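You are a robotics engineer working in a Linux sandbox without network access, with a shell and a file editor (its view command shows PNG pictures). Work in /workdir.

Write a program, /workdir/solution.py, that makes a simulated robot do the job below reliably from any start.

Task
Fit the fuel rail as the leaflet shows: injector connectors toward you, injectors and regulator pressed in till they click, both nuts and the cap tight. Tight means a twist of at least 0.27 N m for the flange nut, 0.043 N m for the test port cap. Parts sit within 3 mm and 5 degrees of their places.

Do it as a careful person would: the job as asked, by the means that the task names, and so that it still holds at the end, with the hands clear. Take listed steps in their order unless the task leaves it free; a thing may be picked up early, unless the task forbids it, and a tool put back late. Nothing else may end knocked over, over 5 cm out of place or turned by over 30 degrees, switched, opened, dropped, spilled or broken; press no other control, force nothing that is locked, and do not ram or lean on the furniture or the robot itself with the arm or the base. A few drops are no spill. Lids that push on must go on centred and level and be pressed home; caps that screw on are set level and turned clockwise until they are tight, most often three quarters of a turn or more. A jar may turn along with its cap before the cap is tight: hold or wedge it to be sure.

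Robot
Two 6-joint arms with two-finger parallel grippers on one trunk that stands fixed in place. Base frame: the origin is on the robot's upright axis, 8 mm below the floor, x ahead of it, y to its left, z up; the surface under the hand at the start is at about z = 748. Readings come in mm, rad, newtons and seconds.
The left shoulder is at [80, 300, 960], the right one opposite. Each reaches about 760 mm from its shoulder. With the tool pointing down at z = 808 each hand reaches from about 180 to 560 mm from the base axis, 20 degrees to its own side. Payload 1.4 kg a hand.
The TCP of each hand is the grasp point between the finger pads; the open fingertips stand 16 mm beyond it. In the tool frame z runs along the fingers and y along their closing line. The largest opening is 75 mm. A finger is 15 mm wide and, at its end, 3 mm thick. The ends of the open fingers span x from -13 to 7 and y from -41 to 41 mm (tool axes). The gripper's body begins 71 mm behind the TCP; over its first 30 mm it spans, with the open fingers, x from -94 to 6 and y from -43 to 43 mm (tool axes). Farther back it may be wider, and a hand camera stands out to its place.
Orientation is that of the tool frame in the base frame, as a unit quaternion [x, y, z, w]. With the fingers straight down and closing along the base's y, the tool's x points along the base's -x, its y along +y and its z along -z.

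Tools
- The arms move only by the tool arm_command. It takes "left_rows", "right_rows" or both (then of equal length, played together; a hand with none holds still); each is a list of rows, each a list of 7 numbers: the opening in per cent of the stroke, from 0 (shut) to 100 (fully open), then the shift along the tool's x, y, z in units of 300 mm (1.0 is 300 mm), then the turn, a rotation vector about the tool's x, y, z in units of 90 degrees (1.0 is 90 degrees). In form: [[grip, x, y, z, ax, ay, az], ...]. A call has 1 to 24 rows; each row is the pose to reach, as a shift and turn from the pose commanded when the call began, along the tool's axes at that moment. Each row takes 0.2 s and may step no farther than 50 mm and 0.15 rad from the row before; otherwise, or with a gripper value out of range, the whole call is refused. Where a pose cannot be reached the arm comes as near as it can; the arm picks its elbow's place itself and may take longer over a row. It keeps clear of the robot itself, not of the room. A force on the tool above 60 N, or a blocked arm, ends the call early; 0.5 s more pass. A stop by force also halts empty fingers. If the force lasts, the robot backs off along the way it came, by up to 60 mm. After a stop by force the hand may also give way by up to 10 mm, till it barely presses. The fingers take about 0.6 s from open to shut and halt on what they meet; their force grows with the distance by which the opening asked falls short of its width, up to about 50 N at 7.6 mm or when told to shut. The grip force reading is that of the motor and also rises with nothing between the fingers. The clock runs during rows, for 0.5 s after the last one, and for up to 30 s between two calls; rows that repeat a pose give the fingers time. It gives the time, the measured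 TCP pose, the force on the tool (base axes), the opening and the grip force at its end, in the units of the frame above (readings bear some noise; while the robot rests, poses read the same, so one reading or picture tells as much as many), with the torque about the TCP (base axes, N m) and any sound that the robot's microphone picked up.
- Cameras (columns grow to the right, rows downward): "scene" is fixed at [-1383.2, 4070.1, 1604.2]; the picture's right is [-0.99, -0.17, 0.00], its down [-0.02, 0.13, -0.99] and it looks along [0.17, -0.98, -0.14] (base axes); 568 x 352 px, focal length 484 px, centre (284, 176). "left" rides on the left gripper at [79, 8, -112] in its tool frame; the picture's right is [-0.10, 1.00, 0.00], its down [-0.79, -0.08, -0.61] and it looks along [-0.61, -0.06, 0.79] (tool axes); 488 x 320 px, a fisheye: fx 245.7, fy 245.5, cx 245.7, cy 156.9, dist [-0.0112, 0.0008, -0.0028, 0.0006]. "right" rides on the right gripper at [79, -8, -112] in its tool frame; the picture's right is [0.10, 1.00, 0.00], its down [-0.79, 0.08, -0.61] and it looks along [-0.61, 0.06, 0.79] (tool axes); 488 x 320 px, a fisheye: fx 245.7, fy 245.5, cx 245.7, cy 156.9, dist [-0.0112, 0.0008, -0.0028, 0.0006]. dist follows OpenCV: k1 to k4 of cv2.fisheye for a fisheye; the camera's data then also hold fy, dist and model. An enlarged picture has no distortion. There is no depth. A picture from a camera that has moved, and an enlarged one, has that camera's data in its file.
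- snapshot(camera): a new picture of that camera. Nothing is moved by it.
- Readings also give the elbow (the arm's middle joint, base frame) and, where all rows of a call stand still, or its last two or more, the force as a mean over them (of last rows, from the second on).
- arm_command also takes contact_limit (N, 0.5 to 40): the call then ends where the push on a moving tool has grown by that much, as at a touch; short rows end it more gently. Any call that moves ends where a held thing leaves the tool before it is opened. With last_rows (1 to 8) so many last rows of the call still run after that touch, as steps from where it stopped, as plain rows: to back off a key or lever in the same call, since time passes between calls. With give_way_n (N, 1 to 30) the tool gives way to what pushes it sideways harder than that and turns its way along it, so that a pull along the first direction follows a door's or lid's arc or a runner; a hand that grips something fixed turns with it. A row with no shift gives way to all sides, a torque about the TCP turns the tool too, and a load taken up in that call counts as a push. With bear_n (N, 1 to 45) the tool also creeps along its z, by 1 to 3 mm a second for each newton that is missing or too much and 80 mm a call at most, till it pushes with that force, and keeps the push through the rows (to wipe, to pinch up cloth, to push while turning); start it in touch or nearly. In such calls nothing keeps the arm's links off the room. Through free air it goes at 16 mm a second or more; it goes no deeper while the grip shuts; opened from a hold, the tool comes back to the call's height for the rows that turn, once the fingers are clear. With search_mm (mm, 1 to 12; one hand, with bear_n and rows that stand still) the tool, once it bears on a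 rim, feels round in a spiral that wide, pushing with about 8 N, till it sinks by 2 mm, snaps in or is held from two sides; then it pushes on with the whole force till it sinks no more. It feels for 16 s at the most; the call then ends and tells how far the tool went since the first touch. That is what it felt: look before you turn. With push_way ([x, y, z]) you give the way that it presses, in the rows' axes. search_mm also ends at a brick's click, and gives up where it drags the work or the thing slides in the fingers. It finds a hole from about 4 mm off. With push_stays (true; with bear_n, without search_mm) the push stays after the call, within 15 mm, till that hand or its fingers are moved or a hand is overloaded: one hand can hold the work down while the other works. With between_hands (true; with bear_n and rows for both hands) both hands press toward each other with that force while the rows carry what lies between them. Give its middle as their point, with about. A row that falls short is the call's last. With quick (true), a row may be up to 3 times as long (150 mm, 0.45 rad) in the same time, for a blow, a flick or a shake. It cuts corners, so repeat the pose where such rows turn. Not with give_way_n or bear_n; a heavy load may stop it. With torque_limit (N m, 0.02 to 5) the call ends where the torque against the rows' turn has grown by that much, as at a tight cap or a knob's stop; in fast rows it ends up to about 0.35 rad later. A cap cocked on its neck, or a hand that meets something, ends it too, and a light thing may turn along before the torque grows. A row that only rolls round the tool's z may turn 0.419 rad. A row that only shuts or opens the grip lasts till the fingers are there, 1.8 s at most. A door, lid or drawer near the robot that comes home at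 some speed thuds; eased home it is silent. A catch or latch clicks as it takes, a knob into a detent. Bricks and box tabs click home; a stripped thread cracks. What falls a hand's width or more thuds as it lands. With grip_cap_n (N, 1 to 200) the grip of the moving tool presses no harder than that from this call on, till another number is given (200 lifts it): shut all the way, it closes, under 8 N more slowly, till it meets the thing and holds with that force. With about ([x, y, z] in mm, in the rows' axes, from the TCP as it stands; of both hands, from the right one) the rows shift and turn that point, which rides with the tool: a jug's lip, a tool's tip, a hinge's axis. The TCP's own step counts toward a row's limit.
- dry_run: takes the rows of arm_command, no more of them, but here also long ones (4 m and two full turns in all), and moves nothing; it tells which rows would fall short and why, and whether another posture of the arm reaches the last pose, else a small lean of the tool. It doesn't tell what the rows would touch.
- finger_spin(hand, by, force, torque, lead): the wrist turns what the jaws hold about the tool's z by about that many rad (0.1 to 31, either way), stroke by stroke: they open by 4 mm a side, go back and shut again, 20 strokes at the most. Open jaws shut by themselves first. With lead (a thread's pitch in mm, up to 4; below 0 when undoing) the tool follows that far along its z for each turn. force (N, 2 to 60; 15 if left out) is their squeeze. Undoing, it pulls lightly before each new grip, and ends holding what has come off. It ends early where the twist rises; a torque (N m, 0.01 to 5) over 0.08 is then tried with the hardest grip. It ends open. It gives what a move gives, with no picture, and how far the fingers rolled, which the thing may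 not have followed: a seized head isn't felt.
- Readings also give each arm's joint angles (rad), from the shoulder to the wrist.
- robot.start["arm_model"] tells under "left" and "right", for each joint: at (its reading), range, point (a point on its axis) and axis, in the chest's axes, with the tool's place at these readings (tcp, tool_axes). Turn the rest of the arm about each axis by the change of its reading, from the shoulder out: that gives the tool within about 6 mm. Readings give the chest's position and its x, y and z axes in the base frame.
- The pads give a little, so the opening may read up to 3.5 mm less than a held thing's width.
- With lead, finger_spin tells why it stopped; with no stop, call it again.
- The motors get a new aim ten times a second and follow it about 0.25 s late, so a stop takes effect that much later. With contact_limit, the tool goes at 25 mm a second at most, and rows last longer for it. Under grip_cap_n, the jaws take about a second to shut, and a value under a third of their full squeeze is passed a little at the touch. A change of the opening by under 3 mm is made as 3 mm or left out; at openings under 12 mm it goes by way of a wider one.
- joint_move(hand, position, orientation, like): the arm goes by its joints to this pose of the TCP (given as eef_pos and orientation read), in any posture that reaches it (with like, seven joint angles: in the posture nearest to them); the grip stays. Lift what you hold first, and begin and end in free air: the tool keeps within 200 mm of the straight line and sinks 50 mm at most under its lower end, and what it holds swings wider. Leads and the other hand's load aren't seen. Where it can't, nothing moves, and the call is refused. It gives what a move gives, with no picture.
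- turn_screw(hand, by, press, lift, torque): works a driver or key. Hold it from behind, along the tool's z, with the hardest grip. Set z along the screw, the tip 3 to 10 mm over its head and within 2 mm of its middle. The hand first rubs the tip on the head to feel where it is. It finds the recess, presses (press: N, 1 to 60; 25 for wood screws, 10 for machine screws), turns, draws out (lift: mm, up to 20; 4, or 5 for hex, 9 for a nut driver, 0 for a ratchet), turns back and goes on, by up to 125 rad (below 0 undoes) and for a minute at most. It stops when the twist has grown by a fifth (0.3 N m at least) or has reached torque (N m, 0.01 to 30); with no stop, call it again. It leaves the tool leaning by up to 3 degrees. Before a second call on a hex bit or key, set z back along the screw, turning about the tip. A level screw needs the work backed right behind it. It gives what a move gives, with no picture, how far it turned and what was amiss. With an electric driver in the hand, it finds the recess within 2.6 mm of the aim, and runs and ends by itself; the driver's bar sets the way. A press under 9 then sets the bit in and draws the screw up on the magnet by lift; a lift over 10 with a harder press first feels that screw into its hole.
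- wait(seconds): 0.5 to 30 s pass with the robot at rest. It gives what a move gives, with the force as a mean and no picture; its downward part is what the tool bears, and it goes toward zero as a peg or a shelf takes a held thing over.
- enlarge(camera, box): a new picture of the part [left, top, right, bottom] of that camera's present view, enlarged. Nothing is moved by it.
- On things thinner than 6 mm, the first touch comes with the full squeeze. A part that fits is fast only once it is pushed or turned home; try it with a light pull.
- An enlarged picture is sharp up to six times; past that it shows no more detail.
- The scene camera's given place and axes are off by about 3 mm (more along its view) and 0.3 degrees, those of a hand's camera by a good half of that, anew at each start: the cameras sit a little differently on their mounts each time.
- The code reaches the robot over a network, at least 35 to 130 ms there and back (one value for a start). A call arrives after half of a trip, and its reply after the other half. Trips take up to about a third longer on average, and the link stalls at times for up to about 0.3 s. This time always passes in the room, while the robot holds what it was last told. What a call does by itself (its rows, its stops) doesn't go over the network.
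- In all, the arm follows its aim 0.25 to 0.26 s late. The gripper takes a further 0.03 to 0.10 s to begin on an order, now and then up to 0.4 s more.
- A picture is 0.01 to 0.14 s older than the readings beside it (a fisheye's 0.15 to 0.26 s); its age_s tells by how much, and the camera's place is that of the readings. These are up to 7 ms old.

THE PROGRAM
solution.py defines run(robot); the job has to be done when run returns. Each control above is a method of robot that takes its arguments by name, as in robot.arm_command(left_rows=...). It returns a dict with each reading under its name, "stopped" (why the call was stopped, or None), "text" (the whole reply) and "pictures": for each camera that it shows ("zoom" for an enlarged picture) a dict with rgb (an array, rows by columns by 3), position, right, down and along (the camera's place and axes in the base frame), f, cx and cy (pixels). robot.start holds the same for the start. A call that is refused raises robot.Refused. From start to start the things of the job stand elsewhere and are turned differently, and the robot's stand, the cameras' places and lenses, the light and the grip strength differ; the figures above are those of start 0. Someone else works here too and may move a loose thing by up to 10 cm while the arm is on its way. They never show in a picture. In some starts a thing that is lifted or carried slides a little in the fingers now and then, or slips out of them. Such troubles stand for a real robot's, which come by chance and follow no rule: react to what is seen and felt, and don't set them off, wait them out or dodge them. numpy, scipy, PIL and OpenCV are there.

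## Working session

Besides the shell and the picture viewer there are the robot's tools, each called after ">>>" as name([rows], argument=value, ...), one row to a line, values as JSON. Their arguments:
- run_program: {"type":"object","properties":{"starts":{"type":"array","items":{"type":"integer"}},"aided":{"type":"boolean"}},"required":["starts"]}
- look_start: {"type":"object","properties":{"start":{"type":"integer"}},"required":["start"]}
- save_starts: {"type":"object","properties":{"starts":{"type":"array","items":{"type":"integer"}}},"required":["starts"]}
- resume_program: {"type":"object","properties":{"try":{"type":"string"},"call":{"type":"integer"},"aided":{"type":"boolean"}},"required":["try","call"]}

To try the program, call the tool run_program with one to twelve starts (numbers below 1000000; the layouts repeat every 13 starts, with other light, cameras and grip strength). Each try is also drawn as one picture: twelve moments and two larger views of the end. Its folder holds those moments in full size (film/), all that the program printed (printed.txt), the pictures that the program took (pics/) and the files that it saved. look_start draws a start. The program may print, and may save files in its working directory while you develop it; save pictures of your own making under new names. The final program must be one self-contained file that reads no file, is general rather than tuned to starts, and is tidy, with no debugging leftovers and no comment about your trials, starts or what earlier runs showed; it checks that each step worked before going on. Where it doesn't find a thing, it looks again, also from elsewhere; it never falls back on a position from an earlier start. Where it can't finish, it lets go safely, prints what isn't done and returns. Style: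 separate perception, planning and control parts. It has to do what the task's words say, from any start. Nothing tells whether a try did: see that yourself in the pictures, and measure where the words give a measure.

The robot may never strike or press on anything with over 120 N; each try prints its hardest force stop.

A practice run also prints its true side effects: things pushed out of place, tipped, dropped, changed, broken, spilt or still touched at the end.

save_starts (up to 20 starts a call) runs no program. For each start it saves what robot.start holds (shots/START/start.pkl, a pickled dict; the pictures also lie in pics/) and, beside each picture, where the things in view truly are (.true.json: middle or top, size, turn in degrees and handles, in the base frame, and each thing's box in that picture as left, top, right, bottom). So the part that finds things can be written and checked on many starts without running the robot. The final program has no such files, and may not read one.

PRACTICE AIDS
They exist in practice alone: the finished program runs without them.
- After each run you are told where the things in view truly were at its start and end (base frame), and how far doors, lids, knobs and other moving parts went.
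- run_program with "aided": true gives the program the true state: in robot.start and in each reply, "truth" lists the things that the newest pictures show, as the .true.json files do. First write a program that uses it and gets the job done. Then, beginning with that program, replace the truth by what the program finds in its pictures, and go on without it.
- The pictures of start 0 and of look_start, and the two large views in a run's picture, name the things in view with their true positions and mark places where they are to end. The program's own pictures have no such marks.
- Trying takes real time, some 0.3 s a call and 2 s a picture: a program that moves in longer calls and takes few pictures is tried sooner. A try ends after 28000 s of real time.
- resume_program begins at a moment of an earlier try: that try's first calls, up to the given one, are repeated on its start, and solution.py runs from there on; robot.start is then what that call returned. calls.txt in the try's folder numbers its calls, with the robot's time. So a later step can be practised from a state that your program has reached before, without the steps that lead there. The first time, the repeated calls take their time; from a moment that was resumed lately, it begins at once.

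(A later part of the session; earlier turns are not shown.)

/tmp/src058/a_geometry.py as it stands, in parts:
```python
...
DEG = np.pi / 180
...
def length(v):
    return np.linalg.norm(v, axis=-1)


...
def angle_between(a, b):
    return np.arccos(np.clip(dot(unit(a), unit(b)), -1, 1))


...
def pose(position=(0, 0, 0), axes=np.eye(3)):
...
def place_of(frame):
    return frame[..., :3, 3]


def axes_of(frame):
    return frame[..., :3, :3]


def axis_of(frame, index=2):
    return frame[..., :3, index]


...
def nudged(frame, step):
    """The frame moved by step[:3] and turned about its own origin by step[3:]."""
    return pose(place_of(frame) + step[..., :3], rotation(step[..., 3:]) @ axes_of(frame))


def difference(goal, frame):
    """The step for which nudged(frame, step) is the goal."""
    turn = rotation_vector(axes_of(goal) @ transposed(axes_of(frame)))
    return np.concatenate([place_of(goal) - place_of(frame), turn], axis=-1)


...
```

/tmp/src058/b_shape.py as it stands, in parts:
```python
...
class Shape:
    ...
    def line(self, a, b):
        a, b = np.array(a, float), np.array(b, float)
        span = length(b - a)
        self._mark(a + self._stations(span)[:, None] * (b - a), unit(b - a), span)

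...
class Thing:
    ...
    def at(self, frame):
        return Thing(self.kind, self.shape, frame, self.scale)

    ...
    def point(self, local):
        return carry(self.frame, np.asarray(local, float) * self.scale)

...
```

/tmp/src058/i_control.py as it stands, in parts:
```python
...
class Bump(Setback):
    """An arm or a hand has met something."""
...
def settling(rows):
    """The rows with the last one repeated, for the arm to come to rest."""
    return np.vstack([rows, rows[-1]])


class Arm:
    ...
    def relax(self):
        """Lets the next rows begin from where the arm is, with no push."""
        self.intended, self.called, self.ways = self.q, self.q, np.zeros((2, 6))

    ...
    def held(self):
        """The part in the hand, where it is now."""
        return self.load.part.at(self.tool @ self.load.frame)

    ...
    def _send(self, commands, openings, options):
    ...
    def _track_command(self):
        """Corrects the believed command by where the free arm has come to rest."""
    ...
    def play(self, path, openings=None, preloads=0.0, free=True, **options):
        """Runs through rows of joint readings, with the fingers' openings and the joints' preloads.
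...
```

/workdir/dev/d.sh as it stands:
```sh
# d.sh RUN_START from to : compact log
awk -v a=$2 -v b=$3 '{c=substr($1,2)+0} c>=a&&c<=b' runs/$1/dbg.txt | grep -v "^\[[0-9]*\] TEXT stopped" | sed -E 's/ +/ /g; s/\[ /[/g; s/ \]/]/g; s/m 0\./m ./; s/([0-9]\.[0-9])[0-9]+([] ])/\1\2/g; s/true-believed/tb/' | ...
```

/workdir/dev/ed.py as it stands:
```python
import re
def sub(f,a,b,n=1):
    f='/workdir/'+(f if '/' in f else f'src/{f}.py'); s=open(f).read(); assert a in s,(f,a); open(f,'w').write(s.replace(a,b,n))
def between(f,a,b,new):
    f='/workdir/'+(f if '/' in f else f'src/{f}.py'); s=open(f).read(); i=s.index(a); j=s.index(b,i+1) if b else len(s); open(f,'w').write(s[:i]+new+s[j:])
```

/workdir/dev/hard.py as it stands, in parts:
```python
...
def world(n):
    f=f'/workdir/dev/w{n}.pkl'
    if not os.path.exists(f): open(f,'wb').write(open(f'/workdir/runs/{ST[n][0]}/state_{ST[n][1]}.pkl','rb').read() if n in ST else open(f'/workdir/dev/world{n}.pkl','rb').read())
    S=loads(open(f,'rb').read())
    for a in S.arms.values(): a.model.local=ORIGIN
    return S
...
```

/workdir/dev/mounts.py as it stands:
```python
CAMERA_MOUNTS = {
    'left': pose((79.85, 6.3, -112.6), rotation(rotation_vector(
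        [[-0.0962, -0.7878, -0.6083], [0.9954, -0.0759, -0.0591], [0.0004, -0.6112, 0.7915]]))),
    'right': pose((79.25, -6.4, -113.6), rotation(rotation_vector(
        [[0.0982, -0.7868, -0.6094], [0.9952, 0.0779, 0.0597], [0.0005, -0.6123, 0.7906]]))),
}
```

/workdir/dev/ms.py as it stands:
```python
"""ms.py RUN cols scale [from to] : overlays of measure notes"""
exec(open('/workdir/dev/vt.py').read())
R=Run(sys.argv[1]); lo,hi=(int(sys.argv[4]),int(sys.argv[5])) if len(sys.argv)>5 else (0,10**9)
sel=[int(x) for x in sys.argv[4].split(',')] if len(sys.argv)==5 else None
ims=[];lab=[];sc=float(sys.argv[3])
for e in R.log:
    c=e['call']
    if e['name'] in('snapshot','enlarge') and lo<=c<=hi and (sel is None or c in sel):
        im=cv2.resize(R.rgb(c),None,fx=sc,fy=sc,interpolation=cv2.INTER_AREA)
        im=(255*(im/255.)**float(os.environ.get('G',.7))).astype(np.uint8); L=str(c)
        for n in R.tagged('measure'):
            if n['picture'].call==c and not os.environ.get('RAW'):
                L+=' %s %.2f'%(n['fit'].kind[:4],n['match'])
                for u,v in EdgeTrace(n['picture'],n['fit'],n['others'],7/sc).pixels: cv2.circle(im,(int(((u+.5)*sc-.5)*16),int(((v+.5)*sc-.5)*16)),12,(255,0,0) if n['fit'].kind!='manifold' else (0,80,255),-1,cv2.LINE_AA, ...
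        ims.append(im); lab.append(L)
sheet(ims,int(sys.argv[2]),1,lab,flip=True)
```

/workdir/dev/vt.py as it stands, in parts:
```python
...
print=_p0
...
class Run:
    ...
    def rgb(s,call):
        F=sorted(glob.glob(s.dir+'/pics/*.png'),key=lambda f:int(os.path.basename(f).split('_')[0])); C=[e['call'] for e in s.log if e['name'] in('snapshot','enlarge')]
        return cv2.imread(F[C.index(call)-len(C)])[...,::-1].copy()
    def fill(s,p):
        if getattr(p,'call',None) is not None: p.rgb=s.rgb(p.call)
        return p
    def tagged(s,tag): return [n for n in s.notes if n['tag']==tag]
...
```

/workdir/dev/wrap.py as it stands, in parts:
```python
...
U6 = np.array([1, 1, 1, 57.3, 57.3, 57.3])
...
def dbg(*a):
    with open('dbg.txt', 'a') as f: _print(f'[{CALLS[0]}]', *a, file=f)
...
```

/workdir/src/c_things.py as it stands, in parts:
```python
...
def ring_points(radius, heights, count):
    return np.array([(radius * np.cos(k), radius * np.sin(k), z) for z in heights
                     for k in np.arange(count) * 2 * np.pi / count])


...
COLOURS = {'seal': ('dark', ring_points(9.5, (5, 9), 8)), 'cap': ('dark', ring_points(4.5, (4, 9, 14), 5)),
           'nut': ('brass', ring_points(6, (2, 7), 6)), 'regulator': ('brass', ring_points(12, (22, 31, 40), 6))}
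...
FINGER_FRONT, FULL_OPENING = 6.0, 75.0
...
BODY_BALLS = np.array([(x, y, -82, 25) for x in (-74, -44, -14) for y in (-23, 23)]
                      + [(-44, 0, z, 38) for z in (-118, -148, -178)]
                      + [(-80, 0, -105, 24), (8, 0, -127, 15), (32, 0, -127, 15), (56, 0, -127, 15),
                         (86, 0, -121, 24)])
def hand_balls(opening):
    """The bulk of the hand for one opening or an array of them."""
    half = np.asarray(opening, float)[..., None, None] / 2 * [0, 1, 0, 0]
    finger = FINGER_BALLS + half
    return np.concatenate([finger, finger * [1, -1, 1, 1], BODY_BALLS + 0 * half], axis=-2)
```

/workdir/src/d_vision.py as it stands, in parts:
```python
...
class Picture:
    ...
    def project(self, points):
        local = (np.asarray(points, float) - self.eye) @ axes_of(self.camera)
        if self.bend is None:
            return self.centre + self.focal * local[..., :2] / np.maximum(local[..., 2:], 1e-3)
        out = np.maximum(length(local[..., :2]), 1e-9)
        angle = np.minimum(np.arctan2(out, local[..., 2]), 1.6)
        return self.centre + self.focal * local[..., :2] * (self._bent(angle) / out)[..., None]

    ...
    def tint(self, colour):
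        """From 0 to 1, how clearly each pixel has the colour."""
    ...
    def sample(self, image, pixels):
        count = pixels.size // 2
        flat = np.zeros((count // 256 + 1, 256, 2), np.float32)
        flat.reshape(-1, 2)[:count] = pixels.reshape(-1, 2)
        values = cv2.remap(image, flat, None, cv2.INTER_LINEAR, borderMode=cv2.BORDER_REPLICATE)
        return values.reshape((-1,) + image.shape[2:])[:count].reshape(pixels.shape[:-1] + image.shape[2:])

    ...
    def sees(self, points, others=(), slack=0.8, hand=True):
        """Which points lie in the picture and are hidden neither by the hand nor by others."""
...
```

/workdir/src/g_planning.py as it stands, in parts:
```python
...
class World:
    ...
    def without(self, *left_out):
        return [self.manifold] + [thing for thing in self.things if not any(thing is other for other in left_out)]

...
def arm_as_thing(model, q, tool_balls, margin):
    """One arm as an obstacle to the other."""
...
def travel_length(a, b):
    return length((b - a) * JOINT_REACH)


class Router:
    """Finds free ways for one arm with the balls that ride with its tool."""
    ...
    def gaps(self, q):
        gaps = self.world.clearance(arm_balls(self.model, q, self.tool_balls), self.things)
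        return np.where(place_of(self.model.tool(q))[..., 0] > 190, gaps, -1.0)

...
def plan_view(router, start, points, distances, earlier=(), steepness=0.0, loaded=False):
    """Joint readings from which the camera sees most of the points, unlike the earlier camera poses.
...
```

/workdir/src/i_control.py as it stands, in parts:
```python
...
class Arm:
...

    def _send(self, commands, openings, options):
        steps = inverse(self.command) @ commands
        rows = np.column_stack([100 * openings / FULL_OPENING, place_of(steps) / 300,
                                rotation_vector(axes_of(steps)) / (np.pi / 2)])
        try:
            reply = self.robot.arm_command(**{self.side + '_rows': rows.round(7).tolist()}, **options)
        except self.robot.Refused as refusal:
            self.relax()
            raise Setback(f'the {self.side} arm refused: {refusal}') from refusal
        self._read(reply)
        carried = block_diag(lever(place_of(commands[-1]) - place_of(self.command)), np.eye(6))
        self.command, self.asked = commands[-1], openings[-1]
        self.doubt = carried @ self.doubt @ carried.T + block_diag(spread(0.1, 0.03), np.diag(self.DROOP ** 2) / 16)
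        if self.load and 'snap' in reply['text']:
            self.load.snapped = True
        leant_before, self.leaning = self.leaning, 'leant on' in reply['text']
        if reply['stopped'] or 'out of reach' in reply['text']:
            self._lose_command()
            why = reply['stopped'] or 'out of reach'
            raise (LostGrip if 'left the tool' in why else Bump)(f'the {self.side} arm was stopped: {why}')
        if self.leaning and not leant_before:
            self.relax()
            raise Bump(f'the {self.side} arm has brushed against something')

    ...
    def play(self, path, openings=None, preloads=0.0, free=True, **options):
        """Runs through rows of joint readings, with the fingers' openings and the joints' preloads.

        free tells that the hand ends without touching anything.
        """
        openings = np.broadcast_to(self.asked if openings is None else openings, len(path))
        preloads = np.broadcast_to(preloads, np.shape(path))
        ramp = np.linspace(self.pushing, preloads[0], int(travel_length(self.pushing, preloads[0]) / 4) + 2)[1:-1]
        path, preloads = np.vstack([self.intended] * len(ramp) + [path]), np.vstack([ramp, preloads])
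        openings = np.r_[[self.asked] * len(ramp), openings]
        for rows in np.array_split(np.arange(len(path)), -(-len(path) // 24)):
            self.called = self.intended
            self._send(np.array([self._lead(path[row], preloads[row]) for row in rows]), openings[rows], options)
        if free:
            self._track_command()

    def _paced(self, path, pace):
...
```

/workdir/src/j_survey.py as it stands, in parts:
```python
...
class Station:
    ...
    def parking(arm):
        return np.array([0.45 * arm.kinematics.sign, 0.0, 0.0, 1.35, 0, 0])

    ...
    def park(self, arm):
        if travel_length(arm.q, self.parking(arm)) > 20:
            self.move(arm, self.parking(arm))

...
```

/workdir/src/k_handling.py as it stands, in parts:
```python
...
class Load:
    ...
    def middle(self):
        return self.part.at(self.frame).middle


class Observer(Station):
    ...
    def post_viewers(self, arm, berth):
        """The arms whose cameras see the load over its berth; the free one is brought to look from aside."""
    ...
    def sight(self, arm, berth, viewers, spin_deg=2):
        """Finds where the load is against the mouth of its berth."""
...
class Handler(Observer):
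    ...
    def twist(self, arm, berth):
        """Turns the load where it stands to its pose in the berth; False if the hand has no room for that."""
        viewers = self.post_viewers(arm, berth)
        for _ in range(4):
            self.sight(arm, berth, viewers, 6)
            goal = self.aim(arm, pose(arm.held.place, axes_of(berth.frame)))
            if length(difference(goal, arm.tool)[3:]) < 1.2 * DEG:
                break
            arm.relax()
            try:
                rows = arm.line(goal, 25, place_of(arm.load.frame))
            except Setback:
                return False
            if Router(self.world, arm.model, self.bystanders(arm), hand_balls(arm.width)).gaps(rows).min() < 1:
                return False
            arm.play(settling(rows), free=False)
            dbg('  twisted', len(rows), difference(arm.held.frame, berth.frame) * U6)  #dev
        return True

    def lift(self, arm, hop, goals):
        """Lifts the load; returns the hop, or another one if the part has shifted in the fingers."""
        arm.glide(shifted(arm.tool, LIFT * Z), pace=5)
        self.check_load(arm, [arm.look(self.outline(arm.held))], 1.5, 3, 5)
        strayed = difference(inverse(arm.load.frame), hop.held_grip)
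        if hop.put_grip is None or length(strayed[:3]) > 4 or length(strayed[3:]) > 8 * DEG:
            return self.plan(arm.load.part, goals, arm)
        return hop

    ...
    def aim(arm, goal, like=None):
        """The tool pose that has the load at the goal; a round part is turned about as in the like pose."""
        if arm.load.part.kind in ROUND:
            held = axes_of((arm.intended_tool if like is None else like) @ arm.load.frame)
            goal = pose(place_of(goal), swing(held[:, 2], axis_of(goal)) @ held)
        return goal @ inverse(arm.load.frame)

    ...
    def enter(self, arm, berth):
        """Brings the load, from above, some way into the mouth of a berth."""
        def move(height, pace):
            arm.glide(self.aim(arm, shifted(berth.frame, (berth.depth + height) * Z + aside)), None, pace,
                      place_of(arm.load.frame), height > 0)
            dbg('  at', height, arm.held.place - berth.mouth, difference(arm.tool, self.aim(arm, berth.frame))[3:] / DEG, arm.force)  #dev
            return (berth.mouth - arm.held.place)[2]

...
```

View /workdir/pics/a.png

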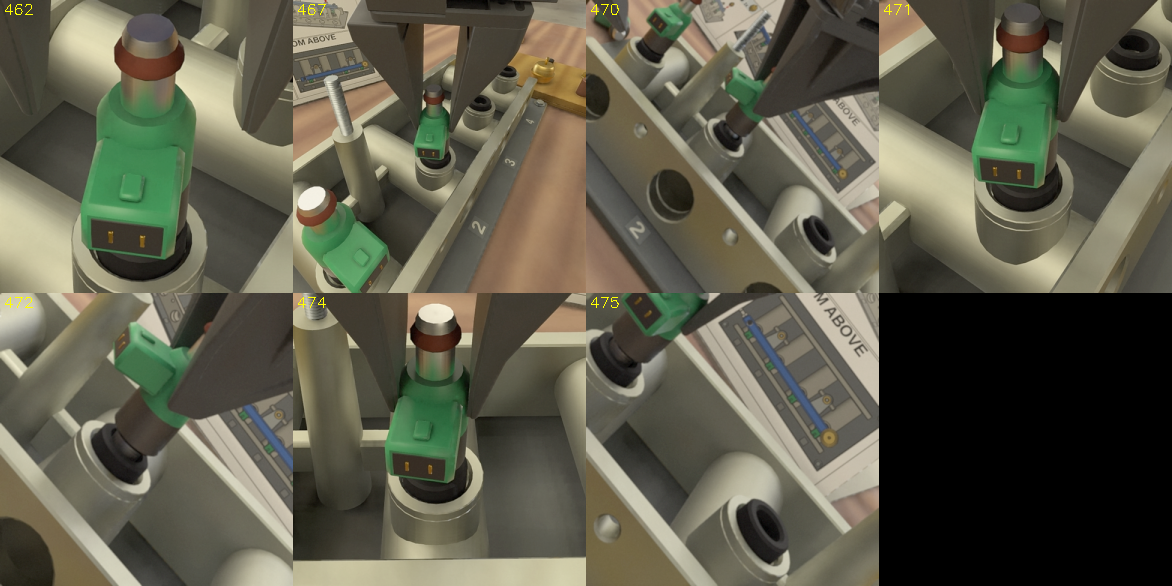

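```bash
cd /workdir && sed -n 123,250p src/g_planning.py; grep -n "bystanders\|self.router(" src/*.py | cut -c1-150
```

```text
class Router:
    """Finds free ways for one arm with the balls that ride with its tool."""

    def __init__(self, world, model, things, tool_balls):
        self.world, self.model, self.things, self.tool_balls = world, model, things, tool_balls

    def gaps(self, q):
        gaps = self.world.clearance(arm_balls(self.model, q, self.tool_balls), self.things)
        return np.where(place_of(self.model.tool(q))[..., 0] > 190, gaps, -1.0)

    @staticmethod
    def _free(a, b, ends):
        """The wanted gap shrinks toward the ends of the way to the gaps that these have."""
        q = np.linspace(a, b, int(travel_length(a, b) / 9) + 2)
        spans = np.array([travel_length(end, q) for end, _, _ in ends])
        wanted = np.minimum(np.min([gap - 1 + 0.12 * span for (_, gap, _), span in zip(ends, spans)], axis=0), 16)
        for stride in (5, 1):
            for (_, _, router), span in zip(ends, spans):
                rows = np.flatnonzero(span <= 3 * spans.min(axis=0))[::stride]
                if len(rows) and (router.gaps(q[rows]) < wanted[rows]).any():
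                    return False
        return True

    def route(self, start, goal, arriving):
        """Joint readings to pass from start to goal; None if no way is found.

        arriving is the router for the opening that the fingers take halfway.
        """
        ends = [(q, float(router.gaps(q)), router) for q, router in ((start, self), (goal, arriving))]
        if self._free(start, goal, ends):
            return [goal]
        exits = [self._exits(q, ends) for q in (start, goal)]
        ways = [[a, b] for a in exits[0] for b in exits[1]]
        ways += [[a, self._raised((a + b) / 2, lift), b] for a, b in ways[:12] for lift in (60, 130)]
        ways += [[a, self._hub((a + b) / 2), b] for a in exits[0] for b in exits[1]]
        ways = [way for way in ways if all(q is not None for q in way)]
        ways.sort(key=lambda way: sum(map(travel_length, [start] + way, way + [goal])))
        for way in ways[:250]:
            if all(self._free(a, b, ends) for a, b in zip(way, way[1:])):
                return way + [goal]
        return self._grown([[[end, q] for q in options] for end, options in zip((start, goal), exits)], ends)

    def _grown(self, trees, ends):
        """A way found by growing the free ways from both ends toward random postures until they meet."""
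        random, limits = np.random.default_rng(0), self.model.kinematics.LIMITS + [0.1, -0.1]
        for turn in range(500):
            near, far = trees[turn % 2], trees[1 - turn % 2]
            aim = np.clip(random.normal(near[random.integers(len(near))][-1], 0.4), *limits.T)
            way = min(near, key=lambda way: travel_length(way[-1], aim))
            q = way[-1] + (aim - way[-1]) * min(1, random.uniform(20, 160) / travel_length(way[-1], aim))
            solved, margin = self.model.solve(self.model.tool(q))
            if margin > 0.03 and np.allclose(solved, q, atol=1e-3) and self._free(way[-1], q, ends):
                near.append(way + [q])
                for other in sorted(far, key=lambda way: travel_length(way[-1], q))[:2]:
                    if self._free(q, other[-1], ends):
                        return self._shortened((near[-1] + other[::-1])[::1 - 2 * (turn % 2)], ends)
        return None

    def _shortened(self, way, ends):
        """The way after its first posture, without needless detours."""
        step = next((k for k in range(len(way) - 1, 1, -1) if self._free(way[0], way[k], ends)), 1)
        return [way[step]] + (self._shortened(way[step:], ends) if step < len(way) - 1 else [])

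    def _exits(self, q, ends):
        """The posture itself, and postures in freer air to which it has a straight way."""
        tool = self.model.tool(q)
        inward = unit((self.model.kinematics.base - place_of(tool)) * [1, 1, 0])
        ways = [Z, -axis_of(tool), unit(Z + inward), unit(Z - axis_of(tool)), inward]
        options, margin = self.model.solve(shifted(tool, np.array([d * way for d in (35, 80, 150) for way in ways])))
        return [q] + [option for option in options[margin > 0.03] if self._free(q, option, ends)]

    def _raised(self, q, lift):
        raised, margin = self.model.solve(shifted(self.model.tool(q), lift * Z))
        return raised if margin > 0.03 else None

    @staticmethod
    def _hub(q):
        """A drawn-in, high posture facing the same way."""
        return np.array([q[0], 0.1, -0.15, 1.05, q[4] / 2, q[5]])


def camera_poses(target, distances, aims, asides):
    """Camera poses all round a target that put it at the given angles above and beside the picture's middle."""
    grid = np.meshgrid(np.arange(0, 360, 22.5) * DEG, np.array([25, 38, 50, 62, 74, 86]) * DEG, distances,
                       np.arange(0, 360, 22.5) * DEG, aims, asides, indexing='ij')
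    azimuth, elevation, distance, roll, aim, aside = (values.ravel() for values in grid)
    axes = rot(2, azimuth) @ rot(1, np.pi / 2 + elevation) @ rot(2, roll)
    return pose(target - distance[:, None] * axes[..., 2], axes @ rot(1, aside) @ rot(0, -aim))


def plan_view(router, start, points, distances, earlier=(), steepness=0.0, loaded=False):
    """Joint readings from which the camera sees most of the points, unlike the earlier camera poses.

    A loaded hand looks past its load.  Returns the readings with their merit, or None.
    """
    model, target = router.model, points.mean(axis=0)
    cameras = camera_poses(target, distances, *(((0.28,), (-0.45, 0.45)) if loaded else ((0.2, 0.36), (0.0,))))
    q, margin = model.solve(cameras @ inverse(model.mount))
    rows = np.flatnonzero((margin > 2 * JOINT_MARGIN) & (np.abs(q[:, 0]) < 1.3))
    if not len(rows):
        return None
    cameras, q = cameras[rows], q[rows]
    eyes, members = np.unique(np.round(place_of(cameras)), axis=0, return_inverse=True)
    seen = np.ones((len(eyes), len(points)), bool)
    for eye, row in zip(eyes, seen):
        for thing in router.things:
            if length(np.cross(thing.middle - eye, unit(target - eye))) < length(thing.size) / 2 + 60:
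                row &= thing.first_hit(eye, unit(points - eye)) > length(points - eye) - 1
    local = (points - place_of(cameras)[:, None]) @ axes_of(cameras)
    sideways, upward = np.arctan2(local[..., 0], local[..., 2]), -np.arctan2(local[..., 1], local[..., 2])
    framed = (np.abs(sideways) < 0.85) & (upward < 0.6) & ((upward > 0.05) | (np.abs(sideways) < 0.2) & (upward > -0.2))
    shown = (seen[members.ravel()] & framed).mean(axis=1)
    sight = unit(target - place_of(cameras))
    merit = 2 * shown - travel_length(start, q) / 2500 - length(target - place_of(cameras)) / 900
    merit = merit - steepness * sight[:, 2]
    if len(earlier):
        earlier = np.array(earlier)
        parallax = angle_between(sight[:, None], target - place_of(earlier)).min(axis=1)
        twist = angle_between(axis_of(cameras, 0)[:, None], axis_of(earlier, 0)).min(axis=1)
        merit = merit + 1.5 * np.minimum(parallax, 0.7) + 0.3 * np.minimum(twist, 0.7)
    order = np.argsort(-merit)
    order = order[shown[order] > 0.25]
    for chunk in np.array_split(order, len(order) // 60 + 1):
        free = chunk[router.gaps(q[chunk]) > 18] if len(chunk) else chunk
        if len(free):
            return q[free[0]], merit[free[0]]
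    return None
src/j_survey.py:30:    def bystanders(self, arm, *left_out):
src/j_survey.py:43:        return Router(self.world, arm.model, self.bystanders(arm), balls)
src/j_survey.py:46:        route = self.router(arm, arm.asked).route(arm.intended, q, self.router(arm, opening))
src/j_survey.py:48:            note('noway', router=self.router(arm, arm.asked), start=arm.intended, goal=q, arriving=self.router(arm, opening))  #dev
src/j_survey.py:105:            q, _ = plan_view(self.router(arm), arm.q, self.world.manifold.point(LANDMARKS), (270, 340, 420), cameras)
src/j_survey.py:120:            found = plan_view(self.router(arm), arm.intended, points, distances, earlier, steepness, bool(arm.load))
src/k_handling.py:273:            if Router(self.world, arm.model, self.bystanders(arm), hand_balls(arm.width)).gaps(rows).min() < 1:
src/l_job.py:111:        elif self.router(arm, arm.width).gaps(arm.q) > 10:
```

```bash
cd /workdir && cat > /tmp/e.py <<'EOF'
exec(open('/workdir/dev/ed.py').read())
between('j_survey','    def bystanders','    def move','''    def is_parked(self, arm):
        return travel_length(arm.q, self.parking(arm)) < 20

    def bystanders(self, arm, idle_gone=False):
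        """All but the arm's own load; also the other arm, unless that is parked or, being idle, will be."""
        other = self.other(arm)
        things = self.world.without(*(each.load.part for each in (arm, other) if each.load))
        if other.load or not (idle_gone or self.is_parked(other)):
            things += [other.hand, arm_as_thing(other.model, other.q, BODY_BALLS, 25)]
        return things + ([other.held] if other.load else [])

    def router(self, arm, opening=FULL_OPENING, idle_gone=False):
        balls = hand_balls(opening)
        if arm.load:
            balls = np.vstack([hand_balls(arm.width), arm.load.part.at(arm.load.frame).balls()])
        return Router(self.world, arm.model, self.bystanders(arm, idle_gone), balls)

''')
sub('j_survey','''        if travel_length(arm.q, self.parking(arm)) > 20:
''','''        if not self.is_parked(arm):
''')
sub('j_survey','''            found = plan_view(self.router(arm), arm.intended, points, distances, earlier, steepness, bool(arm.load))
            if found:
                options.append((found[1] + 0.4 * (travel_length(arm.q, self.parking(arm)) > 20), arm, found[0]))
''','''            router = self.router(arm, idle_gone=True)
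            if found := plan_view(router, arm.intended, points, distances, earlier, steepness, bool(arm.load)):
                options.append((found[1] - 0.4 * self.is_parked(arm), arm, found[0]))
''')
between('k_handling','''        viewers = self.post_viewers(arm, berth)
        for _ in range(4):
''','    def lift','''        viewers = []
        for _ in range(4):
            viewers = viewers or self.post_viewers(arm, berth)
            self.sight(arm, berth, viewers, 6)
            goal = self.aim(arm, pose(arm.held.place, axes_of(berth.frame)))
            turn = length(difference(goal, arm.tool)[3:])
            if turn < 1.2 * DEG:
                break
            if turn > 7 * DEG:
                self.park(self.other(arm))
                viewers = []
            arm.relax()
            try:
                rows = arm.line(goal, 25, place_of(arm.load.frame))
            except Setback:
                return False
            if Router(self.world, arm.model, self.bystanders(arm), hand_balls(arm.width)).gaps(rows).min() < 1:
                return False
            arm.play(settling(rows), free=False)
            dbg('  twisted', len(rows), difference(arm.held.frame, berth.frame) * U6)  #dev
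        return True

''')
sub('i_control','''    def _send(self, commands, openings, options):
        steps =''','''    def _send(self, commands, openings, options):
        jump = difference(commands[0], self.command)
        if (strides := max(length(jump[:3]) / 49, length(jump[3:]) / 0.148)) > 1:
            shares = np.linspace(0, 1, min(int(3 * strides), 24) + 1)[1:]
            self._send(nudged(self.command, np.outer(shares, jump)), np.full(len(shares), self.asked), {})
        steps =''')
sub('i_control','''        if free:
            self._track_command()
''','''        if not preloads.any() and length(difference(self.intended_tool, self.tool)[3:]) > 6 * DEG:
            self.relax()
            raise Bump(f'something holds the {self.side} hand back')
        if free:
            self._track_command()
''')
EOF
python3 /tmp/e.py; grep -n "def nudged" -A8 src/a_geometry.py; grep -n "def difference" -A5 src/a_geometry.py; grep -h twisted runs/06*/dbg.txt runs/05[89]*/dbg.txt | sed -E 's/.*\[(.*)\]/\1/' | awk '{a=sqrt($4*$4+$5*$5+$6*$6); print int(a)}' | sort -n | uniq -c;  bash dev/d.sh 061_start122 136 335 | grep -E "SETB|shove|plan|FETCH|way" | cut -c1-130
```

```text
136:def nudged(frame, step):
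137-    """The frame moved by step[:3] and turned about its own origin by step[3:]."""
138-    return pose(place_of(frame) + step[..., :3], rotation(step[..., 3:]) @ axes_of(frame))
139-
140-
141-def difference(goal, frame):
142-    """The step for which nudged(frame, step) is the goal."""
143-    turn = rotation_vector(axes_of(goal) @ transposed(axes_of(frame)))
144-    return np.concatenate([place_of(goal) - place_of(frame), turn], axis=-1)
141:def difference(goal, frame):
142-    """The step for which nudged(frame, step) is the goal."""
143-    turn = rotation_vector(axes_of(goal) @ transposed(axes_of(frame)))
144-    return np.concatenate([place_of(goal) - place_of(frame), turn], axis=-1)
145-
146-
    138 0
      2 1
      3 2
      1 3
      8 5
      1 10
[136] FETCH injector [152.9 65.2 10.5]
[136] plan injector inf 
[136] SETBACK there is no way to bring the injector to its place 
[139] plan driver 1.1 R(24/0>24/0)
[156] way [10.4 119.5 0.] 13.0 3.6 2.6
[156] way [0. 190. 0.] 10.6 3.5 -2.1
[156] way [55.5 315.1 0.] 10.5 3.3 -1000.5
[156] way [20.0 -229.1 0.] 10.1 3.8 5.1
[156] shove [151.4 64.1 10.4] [10.4 119.5 0.] 3.6 [-6.5 64.6 0.] None
[183] way [-8.7 99.6 0.] 14.8 -1.1 -2.7
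[183] way [48.6 275.7 0.] 11.0 -0.2 -1000.6
[183] way [43.3 25. 0.] 10.9 -71.6 -1.5
[183] way [63.3 135.9 0.] 9.6 -0.3 -130.8
[183] way [64.2 364.3 0.] 8.4 -0.2 -1001.3
[183] shove [146.8 126.4 10.7] [-8.7 99.6 0.] -1.1 [3.7 64.8 0.] None
[203] way [-8.7 99.6 0.] 14.8 1.7 -1.7
[203] way [48.6 275.7 0.] 12.5 1.2 -1000.6
[203] way [17.2 24.5 0.] 11.1 2.4 2.4
[203] way [70.7 70.7 0.] 10.2 -0.9 -13.6
[203] way [54.7 150.3 0.] 9.5 1.6 -140.0
[203] shove [151.1 124.5 11.5] [17.2 24.5 0.] 2.4 [2.3 41.9 0.] None
[222] way [-8.7 99.6 0.] 13.2 2.1 -1.5
[222] way [17.2 24.5 0.] 12.6 2.4 2.4
[222] way [51.7 193.1 0.] 10.5 1.1 -1000.1
[222] way [50.3 -285.5 0.] 3.9 -16.1 5.1
[222] shove [150.3 135.0 10.6] [17.2 24.5 0.] 2.4 [1.7 41.9 0.] None
[241] way [12.9 48.3 0.] 13.9 1.4 2.5
[241] way [64.9 178.5 0.] 10.6 -0.6 -1000.2
[241] way [31.0 115.9 0.] 10.0 1.0 -13.3
[241] way [72.4 270.4 0.] 8.0 1.0 -1000.8
[241] way [55.5 -315.1 0.] 5.0 -75.1 5.1
[241] shove [149.3 148.3 10.4] [12.9 48.3 0.] 1.4 [-18.9 59.0 0.] None
[264] way [17.2 24.5 0.] 14.1 1.4 1.4
[264] way [-8.7 99.6 0.] 13.2 -36.4 1.6
[264] way [56.9 212.5 0.] 10.2 -37.4 -1000.4
[264] way [55.5 -315.1 0.] 3.5 -10.4 5.0
[264] shove [149.5 171.2 10.4] [17.2 24.5 0.] 1.4 [1.4 41.9 0.] None
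[285] way [-3.4 39.8 0.] 14.0 -35.8 -6.2
[285] way [51.3 140.9 0.] 11.1 -46.8 -1000.0
[285] way [62.1 231.8 0.] 8.5 -65.7 -1000.7
[285] way [35.3 -35.3 0.] 6.9 -11.4 -14.4
[285] way [57.3 -324.9 0.] 3.4 -10.3 5.0
[285] SETBACK the injector cannot be pushed 
[287] way [-3.4 39.8 0.] 14.0 -29.5 -16.4
[287] way [51.3 140.9 0.] 11.1 -50.9 -1000.0
[287] way [62.1 231.8 0.] 8.5 -65.1 -1000.7
[287] way [35.3 -35.3 0.] 6.9 -5.8 -13.1
[287] way [57.3 -324.9 0.] 3.4 -8.7 5.0
[287] SETBACK the injector cannot be pushed 
[289] way [-3.4 39.8 0.] 14.0 -42.1 -20.5
[289] way [51.3 140.9 0.] 11.1 -50.6 -1000.0
[289] way [62.1 231.8 0.] 8.5 -69.5 -1000.7
[289] way [35.3 -35.3 0.] 6.9 -10.0 -15.5
[289] way [57.3 -324.9 0.] 3.4 -6.0 5.1
[289] SETBACK the injector cannot be pushed 
[291] way [-3.4 39.8 0.] 14.0 -35.2 -12.9
[291] way [51.3 140.9 0.] 11.1 -46.5 -1000.0
[291] way [62.1 231.8 0.] 8.5 -65.7 -1000.7
[291] way [35.3 -35.3 0.] 6.9 -11.0 -17.7
[291] way [57.3 -324.9 0.] 3.4 -8.9 5.0
[291] SETBACK the injector cannot be pushed 
[292] plan driver 1.0 R(28/0>26/0)
[315] FETCH injector [149.9 184.7 10.6]
[315] plan injector 1.9 Lw14@-23,48(41/8>40/0)
[319] plan injector 1.9 Lw14@-22,48(40/8>41/0)
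[335] plan seal 1.6 L(29/0>29/0)
```

```bash
cd /workdir && grep twisted runs/06*/dbg.txt runs/05[89]*/dbg.txt | awk '{s=$0; sub(/.*\[/,"",s); sub(/\]/,"",s); n=split(s,a," "); if (sqrt(a[4]^2+a[5]^2+a[6]^2)>2) print}' | sed -E 's/ +/ /g'; bash dev/d.sh 061_start118 395 430 | grep -v "see manifold" | cut -c1-130
```

```text
runs/060_start112/dbg.txt:[523] twisted 18 [ 1.52 -1.12 2.6 -0.49 -0.84 -5.71]
runs/060_start112/dbg.txt:[526] twisted 5 [-0.1 1.96 2.98 -0.02 -0.03 -5.79]
runs/060_start112/dbg.txt:[529] twisted 5 [ 0.81 1.44 5.56 -0.21 -0.53 -5.94]
runs/060_start112/dbg.txt:[532] twisted 5 [ 0.34 1.42 4.8 -0.44 -0.13 -5.62]
runs/060_start115/dbg.txt:[502] twisted 4 [ 0.38 1.84 2.52 0.68 -0.34 -2.49]
runs/060_start115/dbg.txt:[505] twisted 4 [-0.1 0.39 0.6 0.48 -0.24 -2.93]
runs/060_start115/dbg.txt:[508] twisted 4 [ 0.69 0.35 0.43 0.53 -0.33 -3.06]
runs/061_start125/dbg.txt:[473] twisted 19 [ -0.5 0.4 5.39 -0.24 -0.11 -10.71]
runs/059_start102/dbg.txt:[470] twisted 31 [-4.53 -4.04 0.64 -0.76 1.23 2.41]
runs/059_start99/dbg.txt:[523] twisted 18 [ 2.42 -0.55 2.99 -0.11 -0.88 -5.79]
runs/059_start99/dbg.txt:[526] twisted 5 [ 0. 2.4 3.31 0.09 0.14 -5.68]
runs/059_start99/dbg.txt:[529] twisted 5 [ 1.17 0. 5.07 -0. -0.58 -5.92]
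runs/059_start99/dbg.txt:[532] twisted 5 [ 0.5 0.62 3.61 -0.23 -0.13 -5.39]
[397] press 22 [-0.8 -1.1 -3.3 -0.2 0.4 -0.1] [0. -1.2 19.6] 14.3
[400] see seal m .71 n 430 [0.2 -0.1 -0.3] [-0.1 0.6 0.]
[400] RESULT 0.5 mm .7 deg None
[400] plan seal 1.2 R(0/0>0/0)
[404] wider 0.1 0.21
[404] see seal m .14 n 430 [-0.0 -0.4 -0.6] [0. 0. -0.]
[404] SETBACK the seal is not where it was 
[406] wider 0.1 0.31
[406] see seal m .31 n 132 [-9.3 44.4 9.4] [11.5 0.5 -0.1]
[408] round [0.0]
[408] inspect seal [284.4 103.1 773.3] right merit 0.0 match 0.8 shown 0.0 43
[411] round [0.0]
[411] inspect seal [284.4 103.1 773.3] right merit 0.0 match 0.2 shown 0.1 184
[413] patch [265. 75. 784.2] 12 12 12
[416] patch [265. 75. 784.2] 12 12 12
[416] round [0.0 0.0 0.0 0.0 0.0 0.0 0.0 0.0 0.0]
[418] round [0.0]
[418] inspect seal [249.2 102.8 753.6] right merit 0.0 match 0.5 shown 0.3 60
[420] inspect seal [249.2 102.8 753.6] right merit 0.0 match 0.8 shown 0.0 54
[422] inspect seal [240.2 124.6 768.1] right merit 0.7 match 0.7 shown 1.0 224
[424] inspect seal [237.9 140.8 778.0] right merit 0.6 match 0.6 shown 1.0 436
[424] snatch right -29.1 w24 34.0
[424] snatch left -131.6 w24 34.0
[424] plan seal inf 
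[424] SETBACK there is no way to bring the seal to its place 
[426] wider 0.4 0.51
[426] see seal m .51 n 220 [5.3 -3.8 5.5] [10.8 -15.8 -0.8]
[428] inspect seal [240.8 141.0 768.6] right merit 0.7 match 0.7 shown 1.0 163
[430] inspect seal [237.2 144.1 764.3] right merit 0.0 match 0.6 shown 1.0 324
```

```bash
cd /workdir && bash dev/d.sh 061_start118 430 470 | grep -v "see manifold" | cut -c1-130 | head -30; python3 dev/ms.py 061_start118 4 0.55 404,406,413,422,424,428,430,436
```

```text
[430] inspect seal [237.2 144.1 764.3] right merit 0.0 match 0.6 shown 1.0 324
[432] patch [215. 100. 759.6] 9 9 9
[434] patch [215. 100. 759.6] 9 9 9
[434] round [0.1 0.0 0.0 0.0 0.0 0.0 0.0 0.0 0.0]
[436] round [0.0]
[436] inspect seal [209.6 118.2 738.9] right merit 0.0 match 0.6 shown 1.0 216
[438] round [0.0]
[438] inspect seal [209.6 118.2 738.9] right merit 0.2 match 0.4 shown 1.0 314
[440] inspect seal [235.2 145.0 756.0] right merit 0.0 match 0.6 shown 0.7 73
[442] inspect seal [235.2 145.0 756.0] right merit 0.0 match 0.6 shown 1.0 352
[444] inspect seal [247.9 124.0 757.5] right merit 0.7 match 0.7 shown 0.7 121
[446] inspect seal [245.6 125.8 757.5] right merit 0.0 match 0.6 shown 0.1 149
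[448] patch [340. 50. 783.9] 16 20 16
[450] patch [215. 225. 759.6] 4 6 4
[452] patch [365. 100. 783.9] 2 2 2
[452] round [0.5 0.2 0.1 0.0 0.0 0.0 0.0 0.0 0.0]
[455] inspect seal [333.3 49.1 773.1] right merit 0.8 match 0.8 shown 1.0 384
[457] inspect seal [328.6 48.7 772.8] right merit 0.8 match 0.8 shown 1.0 814
[457] plan seal 1.2 R(1/0>0/0)
[459] see seal m .79 n 431 [-0.3 -1.0 -0.2] [-0. 0.0 0.0]
[459] room 5.0 0.5 [0.3 1.0 0.2]
[461] see seal m .76 n 434 [0.4 0.3 -0.1] [0. 0.0 0.0]
[462] at grip [0.1 -0.1 0.7] [-1.4 -2.4 1.3]
[463] gripped 20.2 22.7 [0. 0. 0.] [-0.1 -0.3 0.5]
[465] wider 0.6 0.62
[465] see held seal m .62 n 332 [-0.2 0.5 0.4] [0.0 -0.0 -0.]
```

View /workdir/pics/a.png

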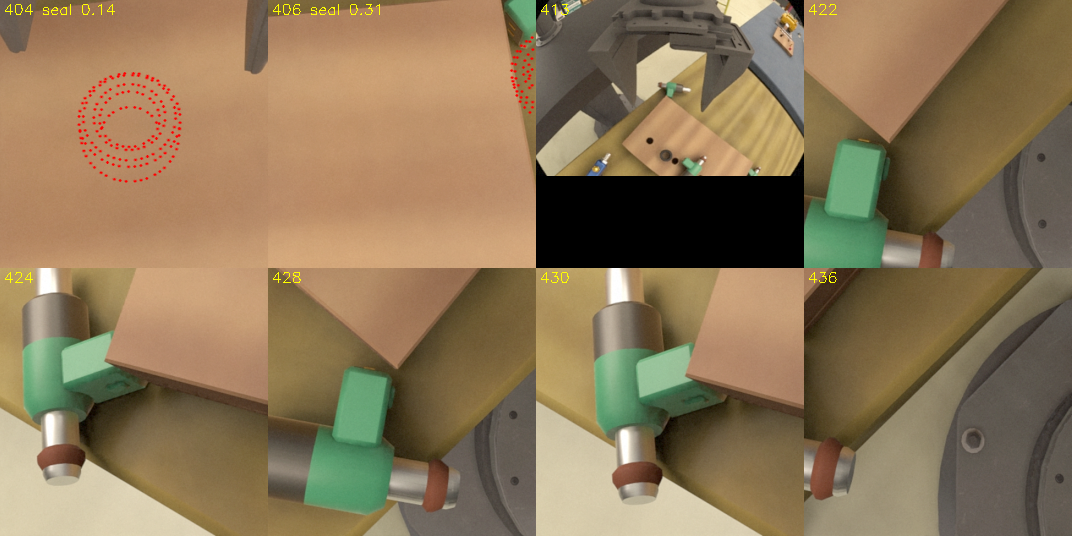

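```bash
cd /workdir && grep -n "def tint" -B2 -A26 src/d_vision.py
```

```text
87-
88-    @lru_cache(maxsize=12)
89:    def tint(self, colour):
90-        """From 0 to 1, how clearly each pixel has the colour."""
91-        r, g, b = np.moveaxis(cv2.GaussianBlur(self.rgb.astype(np.float32), (0, 0), 0.7), -1, 0)
92-        excess = {'green': lambda: (g - np.maximum(r, 0.9 * b)) / (g + 15) - 0.14,
93-                  'red': lambda: (r - 1.5 * np.maximum(g, b)) / (r + 15) - 0.15,
94-                  'dark': lambda: 0.3 * (0.8 - np.maximum(r, g) / np.percentile(r, 70)),
95-                  'brass': lambda: (np.minimum(r, 1.25 * g) - 1.3 * b) / (r + 15),
96-                  'orange': lambda: (r - g - b) / (r + 15) - 0.06,
97-                  'blue': lambda: (b - np.maximum(g, 1.4 * r)) / (b + 15) - 0.14}[colour]()
98-        return np.clip(excess / 0.14, 0, 1)
99-
100-    def depth(self, others=()):
101-        """How far the hand or the nearest of the others is, at every fourth pixel; 0 at the rim of the lens."""
102-        pixels = np.stack(np.meshgrid(*[np.arange(1.5, size, 4) for size in self.size]), axis=-1)
103-        rays = self.rays(pixels.reshape(-1, 2))
104-        depth = np.min([thing.first_hit(self.eye, rays) for thing in (self.hand, *others)], axis=0)
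105-        return (np.minimum(depth, 5000).reshape(pixels.shape[:2]) * self.inside(pixels, 0)).astype(np.float32)
106-
107-    @cached_property
108-    def unhidden(self):
109-        """1 for pixels that show neither the hand nor the rim of the lens, else 0."""
110-        free = cv2.erode((self.depth() > 1000).astype(np.uint8), np.ones((2, 2)))
111-        return cv2.resize(free, tuple(self.size), interpolation=cv2.INTER_NEAREST)
112-
113-    def sample(self, image, pixels):
114-        count = pixels.size // 2
115-        flat = np.zeros((count // 256 + 1, 256, 2), np.float32)
```

```bash
cd /workdir && cat > /tmp/t.py <<'EOF'
exec(open('/workdir/dev/vt.py').read())
def dbg(*a): pass
def stats(th,P,others):
    pts=th.point(COLOURS[th.kind][1] if th.kind in COLOURS else ring_points(7,(6,18),6)); o=[]
    for p in P:
        k=p.sees(pts,others)
        if k.any():
            px=p.project(pts)[k]; rgb=p.sample(p.rgb.astype(np.float32),px); g=p.sample(p.tint('green'),px)
            o.append('%.2f g%.1f %s/%d'%(p.sample(p.tint('dark'),px).mean(),g.mean(),np.median(rgb,0).astype(int),np.percentile(p.rgb[...,0],70)))
    return ' | '.join(o)
for d in sorted(glob.glob('/workdir/runs/0[56]*')):
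    n=d.split('/')[-1]
    if int(n[:3])<58 or not os.path.exists(d+'/log.pkl') or not re.search('inspect (seal|cap|spacer)',open(d+'/dbg.txt').read()): continue
    R=Run(n+'/')
    for N in R.tagged('inspect'):
        if N['kind'] in('seal','cap','spacer') and N['merit']>.5 and len(N['pictures'])>1:
            P=[R.fill(p) for p in N['pictures']]
            print(n,N['call'],N['kind'],'%.2f'%N['merit'],N['thing'].middle.round(),'tilt %d'%(angle_between(axis_of(N['thing'].frame),Z)/DEG),stats(N['thing'],P,N['others']))
EOF
OMP_NUM_THREADS=1 python3 /tmp/t.py
```

```text
058_start92 1044 cap 0.56 [ 400. -136.  814.] tilt 101 0.41 g0.0 [43 43 42]/69 | 0.85 g0.0 [21 22 22]/57
058_start92 1049 cap 0.56 [ 401. -137.  799.] tilt 90 0.62 g0.0 [38 37 34]/69 | 0.92 g0.0 [15 15 14]/57 | 0.69 g0.0 [44 44 43]/96 | 0.75 g0.0 [24 25 28]/72
058_start92 1053 cap 0.65 [ 402. -146.  781.] tilt 7 0.59 g0.0 [22 22 22]/46 | 0.78 g0.0 [27 28 26]/64
058_start92 1088 cap 0.53 [ 376. -118.  756.] tilt 86 0.70 g0.0 [41 43 45]/97 | 0.57 g0.0 [33 33 33]/67 | 0.74 g0.0 [34 36 36]/90
058_start92 1091 cap 0.59 [ 374. -119.  752.] tilt 86 0.71 g0.0 [43 45 45]/97 | 0.59 g0.0 [34 35 35]/67 | 0.73 g0.0 [37 40 40]/90 | 0.77 g0.0 [43 44 46]/104
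058_start92 1125 cap 0.55 [ 504. -152.  775.] tilt 6 1.00 g0.0 [11 13 11]/90 | 0.99 g0.0 [24 26 24]/110
058_start92 1128 cap 0.60 [ 507. -155.  759.] tilt 88 1.00 g0.0 [10 11 11]/90 | 1.00 g0.0 [6 6 6]/110 | 1.00 g0.0 [ 9 10  9]/51
058_start92 1153 cap 0.60 [ 434. -145.  755.] tilt 91 1.00 g0.0 [ 9 11  9]/100 | 1.00 g0.0 [10 11 10]/59
058_start92 1156 cap 0.60 [ 427. -143.  753.] tilt 91 1.00 g0.0 [13 15 15]/100 | 1.00 g0.0 [3 4 5]/62
058_start92 1158 cap 0.55 [ 451. -147.  754.] tilt 83 1.00 g0.0 [ 9 12 11]/100 | 0.91 g0.0 [20 22 21]/59 | 1.00 g0.0 [2 3 1]/62 | 1.00 g0.0 [5 5 4]/40
058_start92 1163 cap 0.60 [ 479. -158.  764.] tilt 104 1.00 g0.0 [14 15 15]/74 | 1.00 g0.0 [5 5 5]/98
058_start92 1171 cap 0.59 [ 410. -144.  758.] tilt 97 0.99 g0.0 [12 15 15]/50 | 1.00 g0.0 [4 5 4]/59
058_start92 1174 cap 0.57 [ 411. -141.  761.] tilt 75 1.00 g0.0 [12 14 14]/50 | 1.00 g0.0 [3 4 4]/59 | 1.00 g0.0 [3 4 3]/62
058_start92 1177 cap 0.55 [ 411. -141.  762.] tilt 62 1.00 g0.0 [13 14 15]/50 | 1.00 g0.0 [3 4 3]/59 | 1.00 g0.0 [7 6 6]/62 | 0.80 g0.0 [20 20 21]/50
058_start92 1243 cap 0.55 [ 391. -411.  755.] tilt 4 0.41 g0.0 [32 33 34]/57 | 1.00 g0.0 [15 14 15]/74
058_start92 1318 cap 0.56 [ 446. -323.  760.] tilt 37 1.00 g0.0 [10 10  9]/96 | 1.00 g0.0 [15 16 16]/61
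058_start92 1321 cap 0.57 [ 449. -326.  759.] tilt 92 1.00 g0.0 [8 7 7]/96 | 0.98 g0.0 [17 20 20]/61 | 0.83 g0.0 [32 32 32]/78
058_start92 1325 cap 0.60 [ 452. -324.  760.] tilt 85 1.00 g0.0 [ 9 11  9]/96 | 1.00 g0.0 [13 17 16]/61
058_start92 1334 cap 0.64 [ 446. -320.  759.] tilt 89 0.93 g0.0 [14 16 16]/45 | 0.90 g0.0 [16 19 17]/51
058_start92 1554 cap 0.64 [ 448. -323.  757.] tilt 99 0.97 g0.0 [17 18 18]/58 | 1.00 g0.0 [6 6 5]/61
058_start92 1657 cap 0.64 [ 445. -322.  759.] tilt 87 1.00 g0.0 [ 9 10  9]/92 | 1.00 g0.0 [11 12 12]/70
058_start92 1851 cap 0.63 [ 447. -319.  757.] tilt 103 1.00 g0.0 [12 11 12]/109 | 0.99 g0.0 [10 11 11]/58
058_start92 2369 cap 0.66 [ 434. -323.  758.] tilt 96 1.00 g0.0 [7 7 7]/102 | 0.99 g0.0 [3 2 3]/67
058_start96 363 seal 0.87 [501. 210. 759.] tilt 0 1.00 g0.0 [52 46 45]/199 | 1.00 g0.0 [30 25 24]/195
059_start99 250 seal 0.85 [537. 118. 769.] tilt 0 1.00 g0.0 [39 36 32]/158 | 1.00 g0.0 [24 22 18]/160
060_start114 998 cap 0.84 [ 439. -274.  759.] tilt 0 0.91 g0.0 [63 53 44]/176 | 0.91 g0.0 [43 32 25]/175
061_start118 424 seal 0.64 [241. 141. 769.] tilt 91 0.80 g0.1 [36 29 13]/101 | 0.68 g0.8 [35 66 40]/171
061_start118 457 seal 0.86 [329.  50. 774.] tilt 1 1.00 g0.0 [40 37 33]/150 | 1.00 g0.0 [31 27 22]/156
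061_start119 229 seal 0.87 [626. 329. 761.] tilt 0 1.00 g0.0 [48 43 50]/180 | 1.00 g0.0 [18 12 12]/182
```

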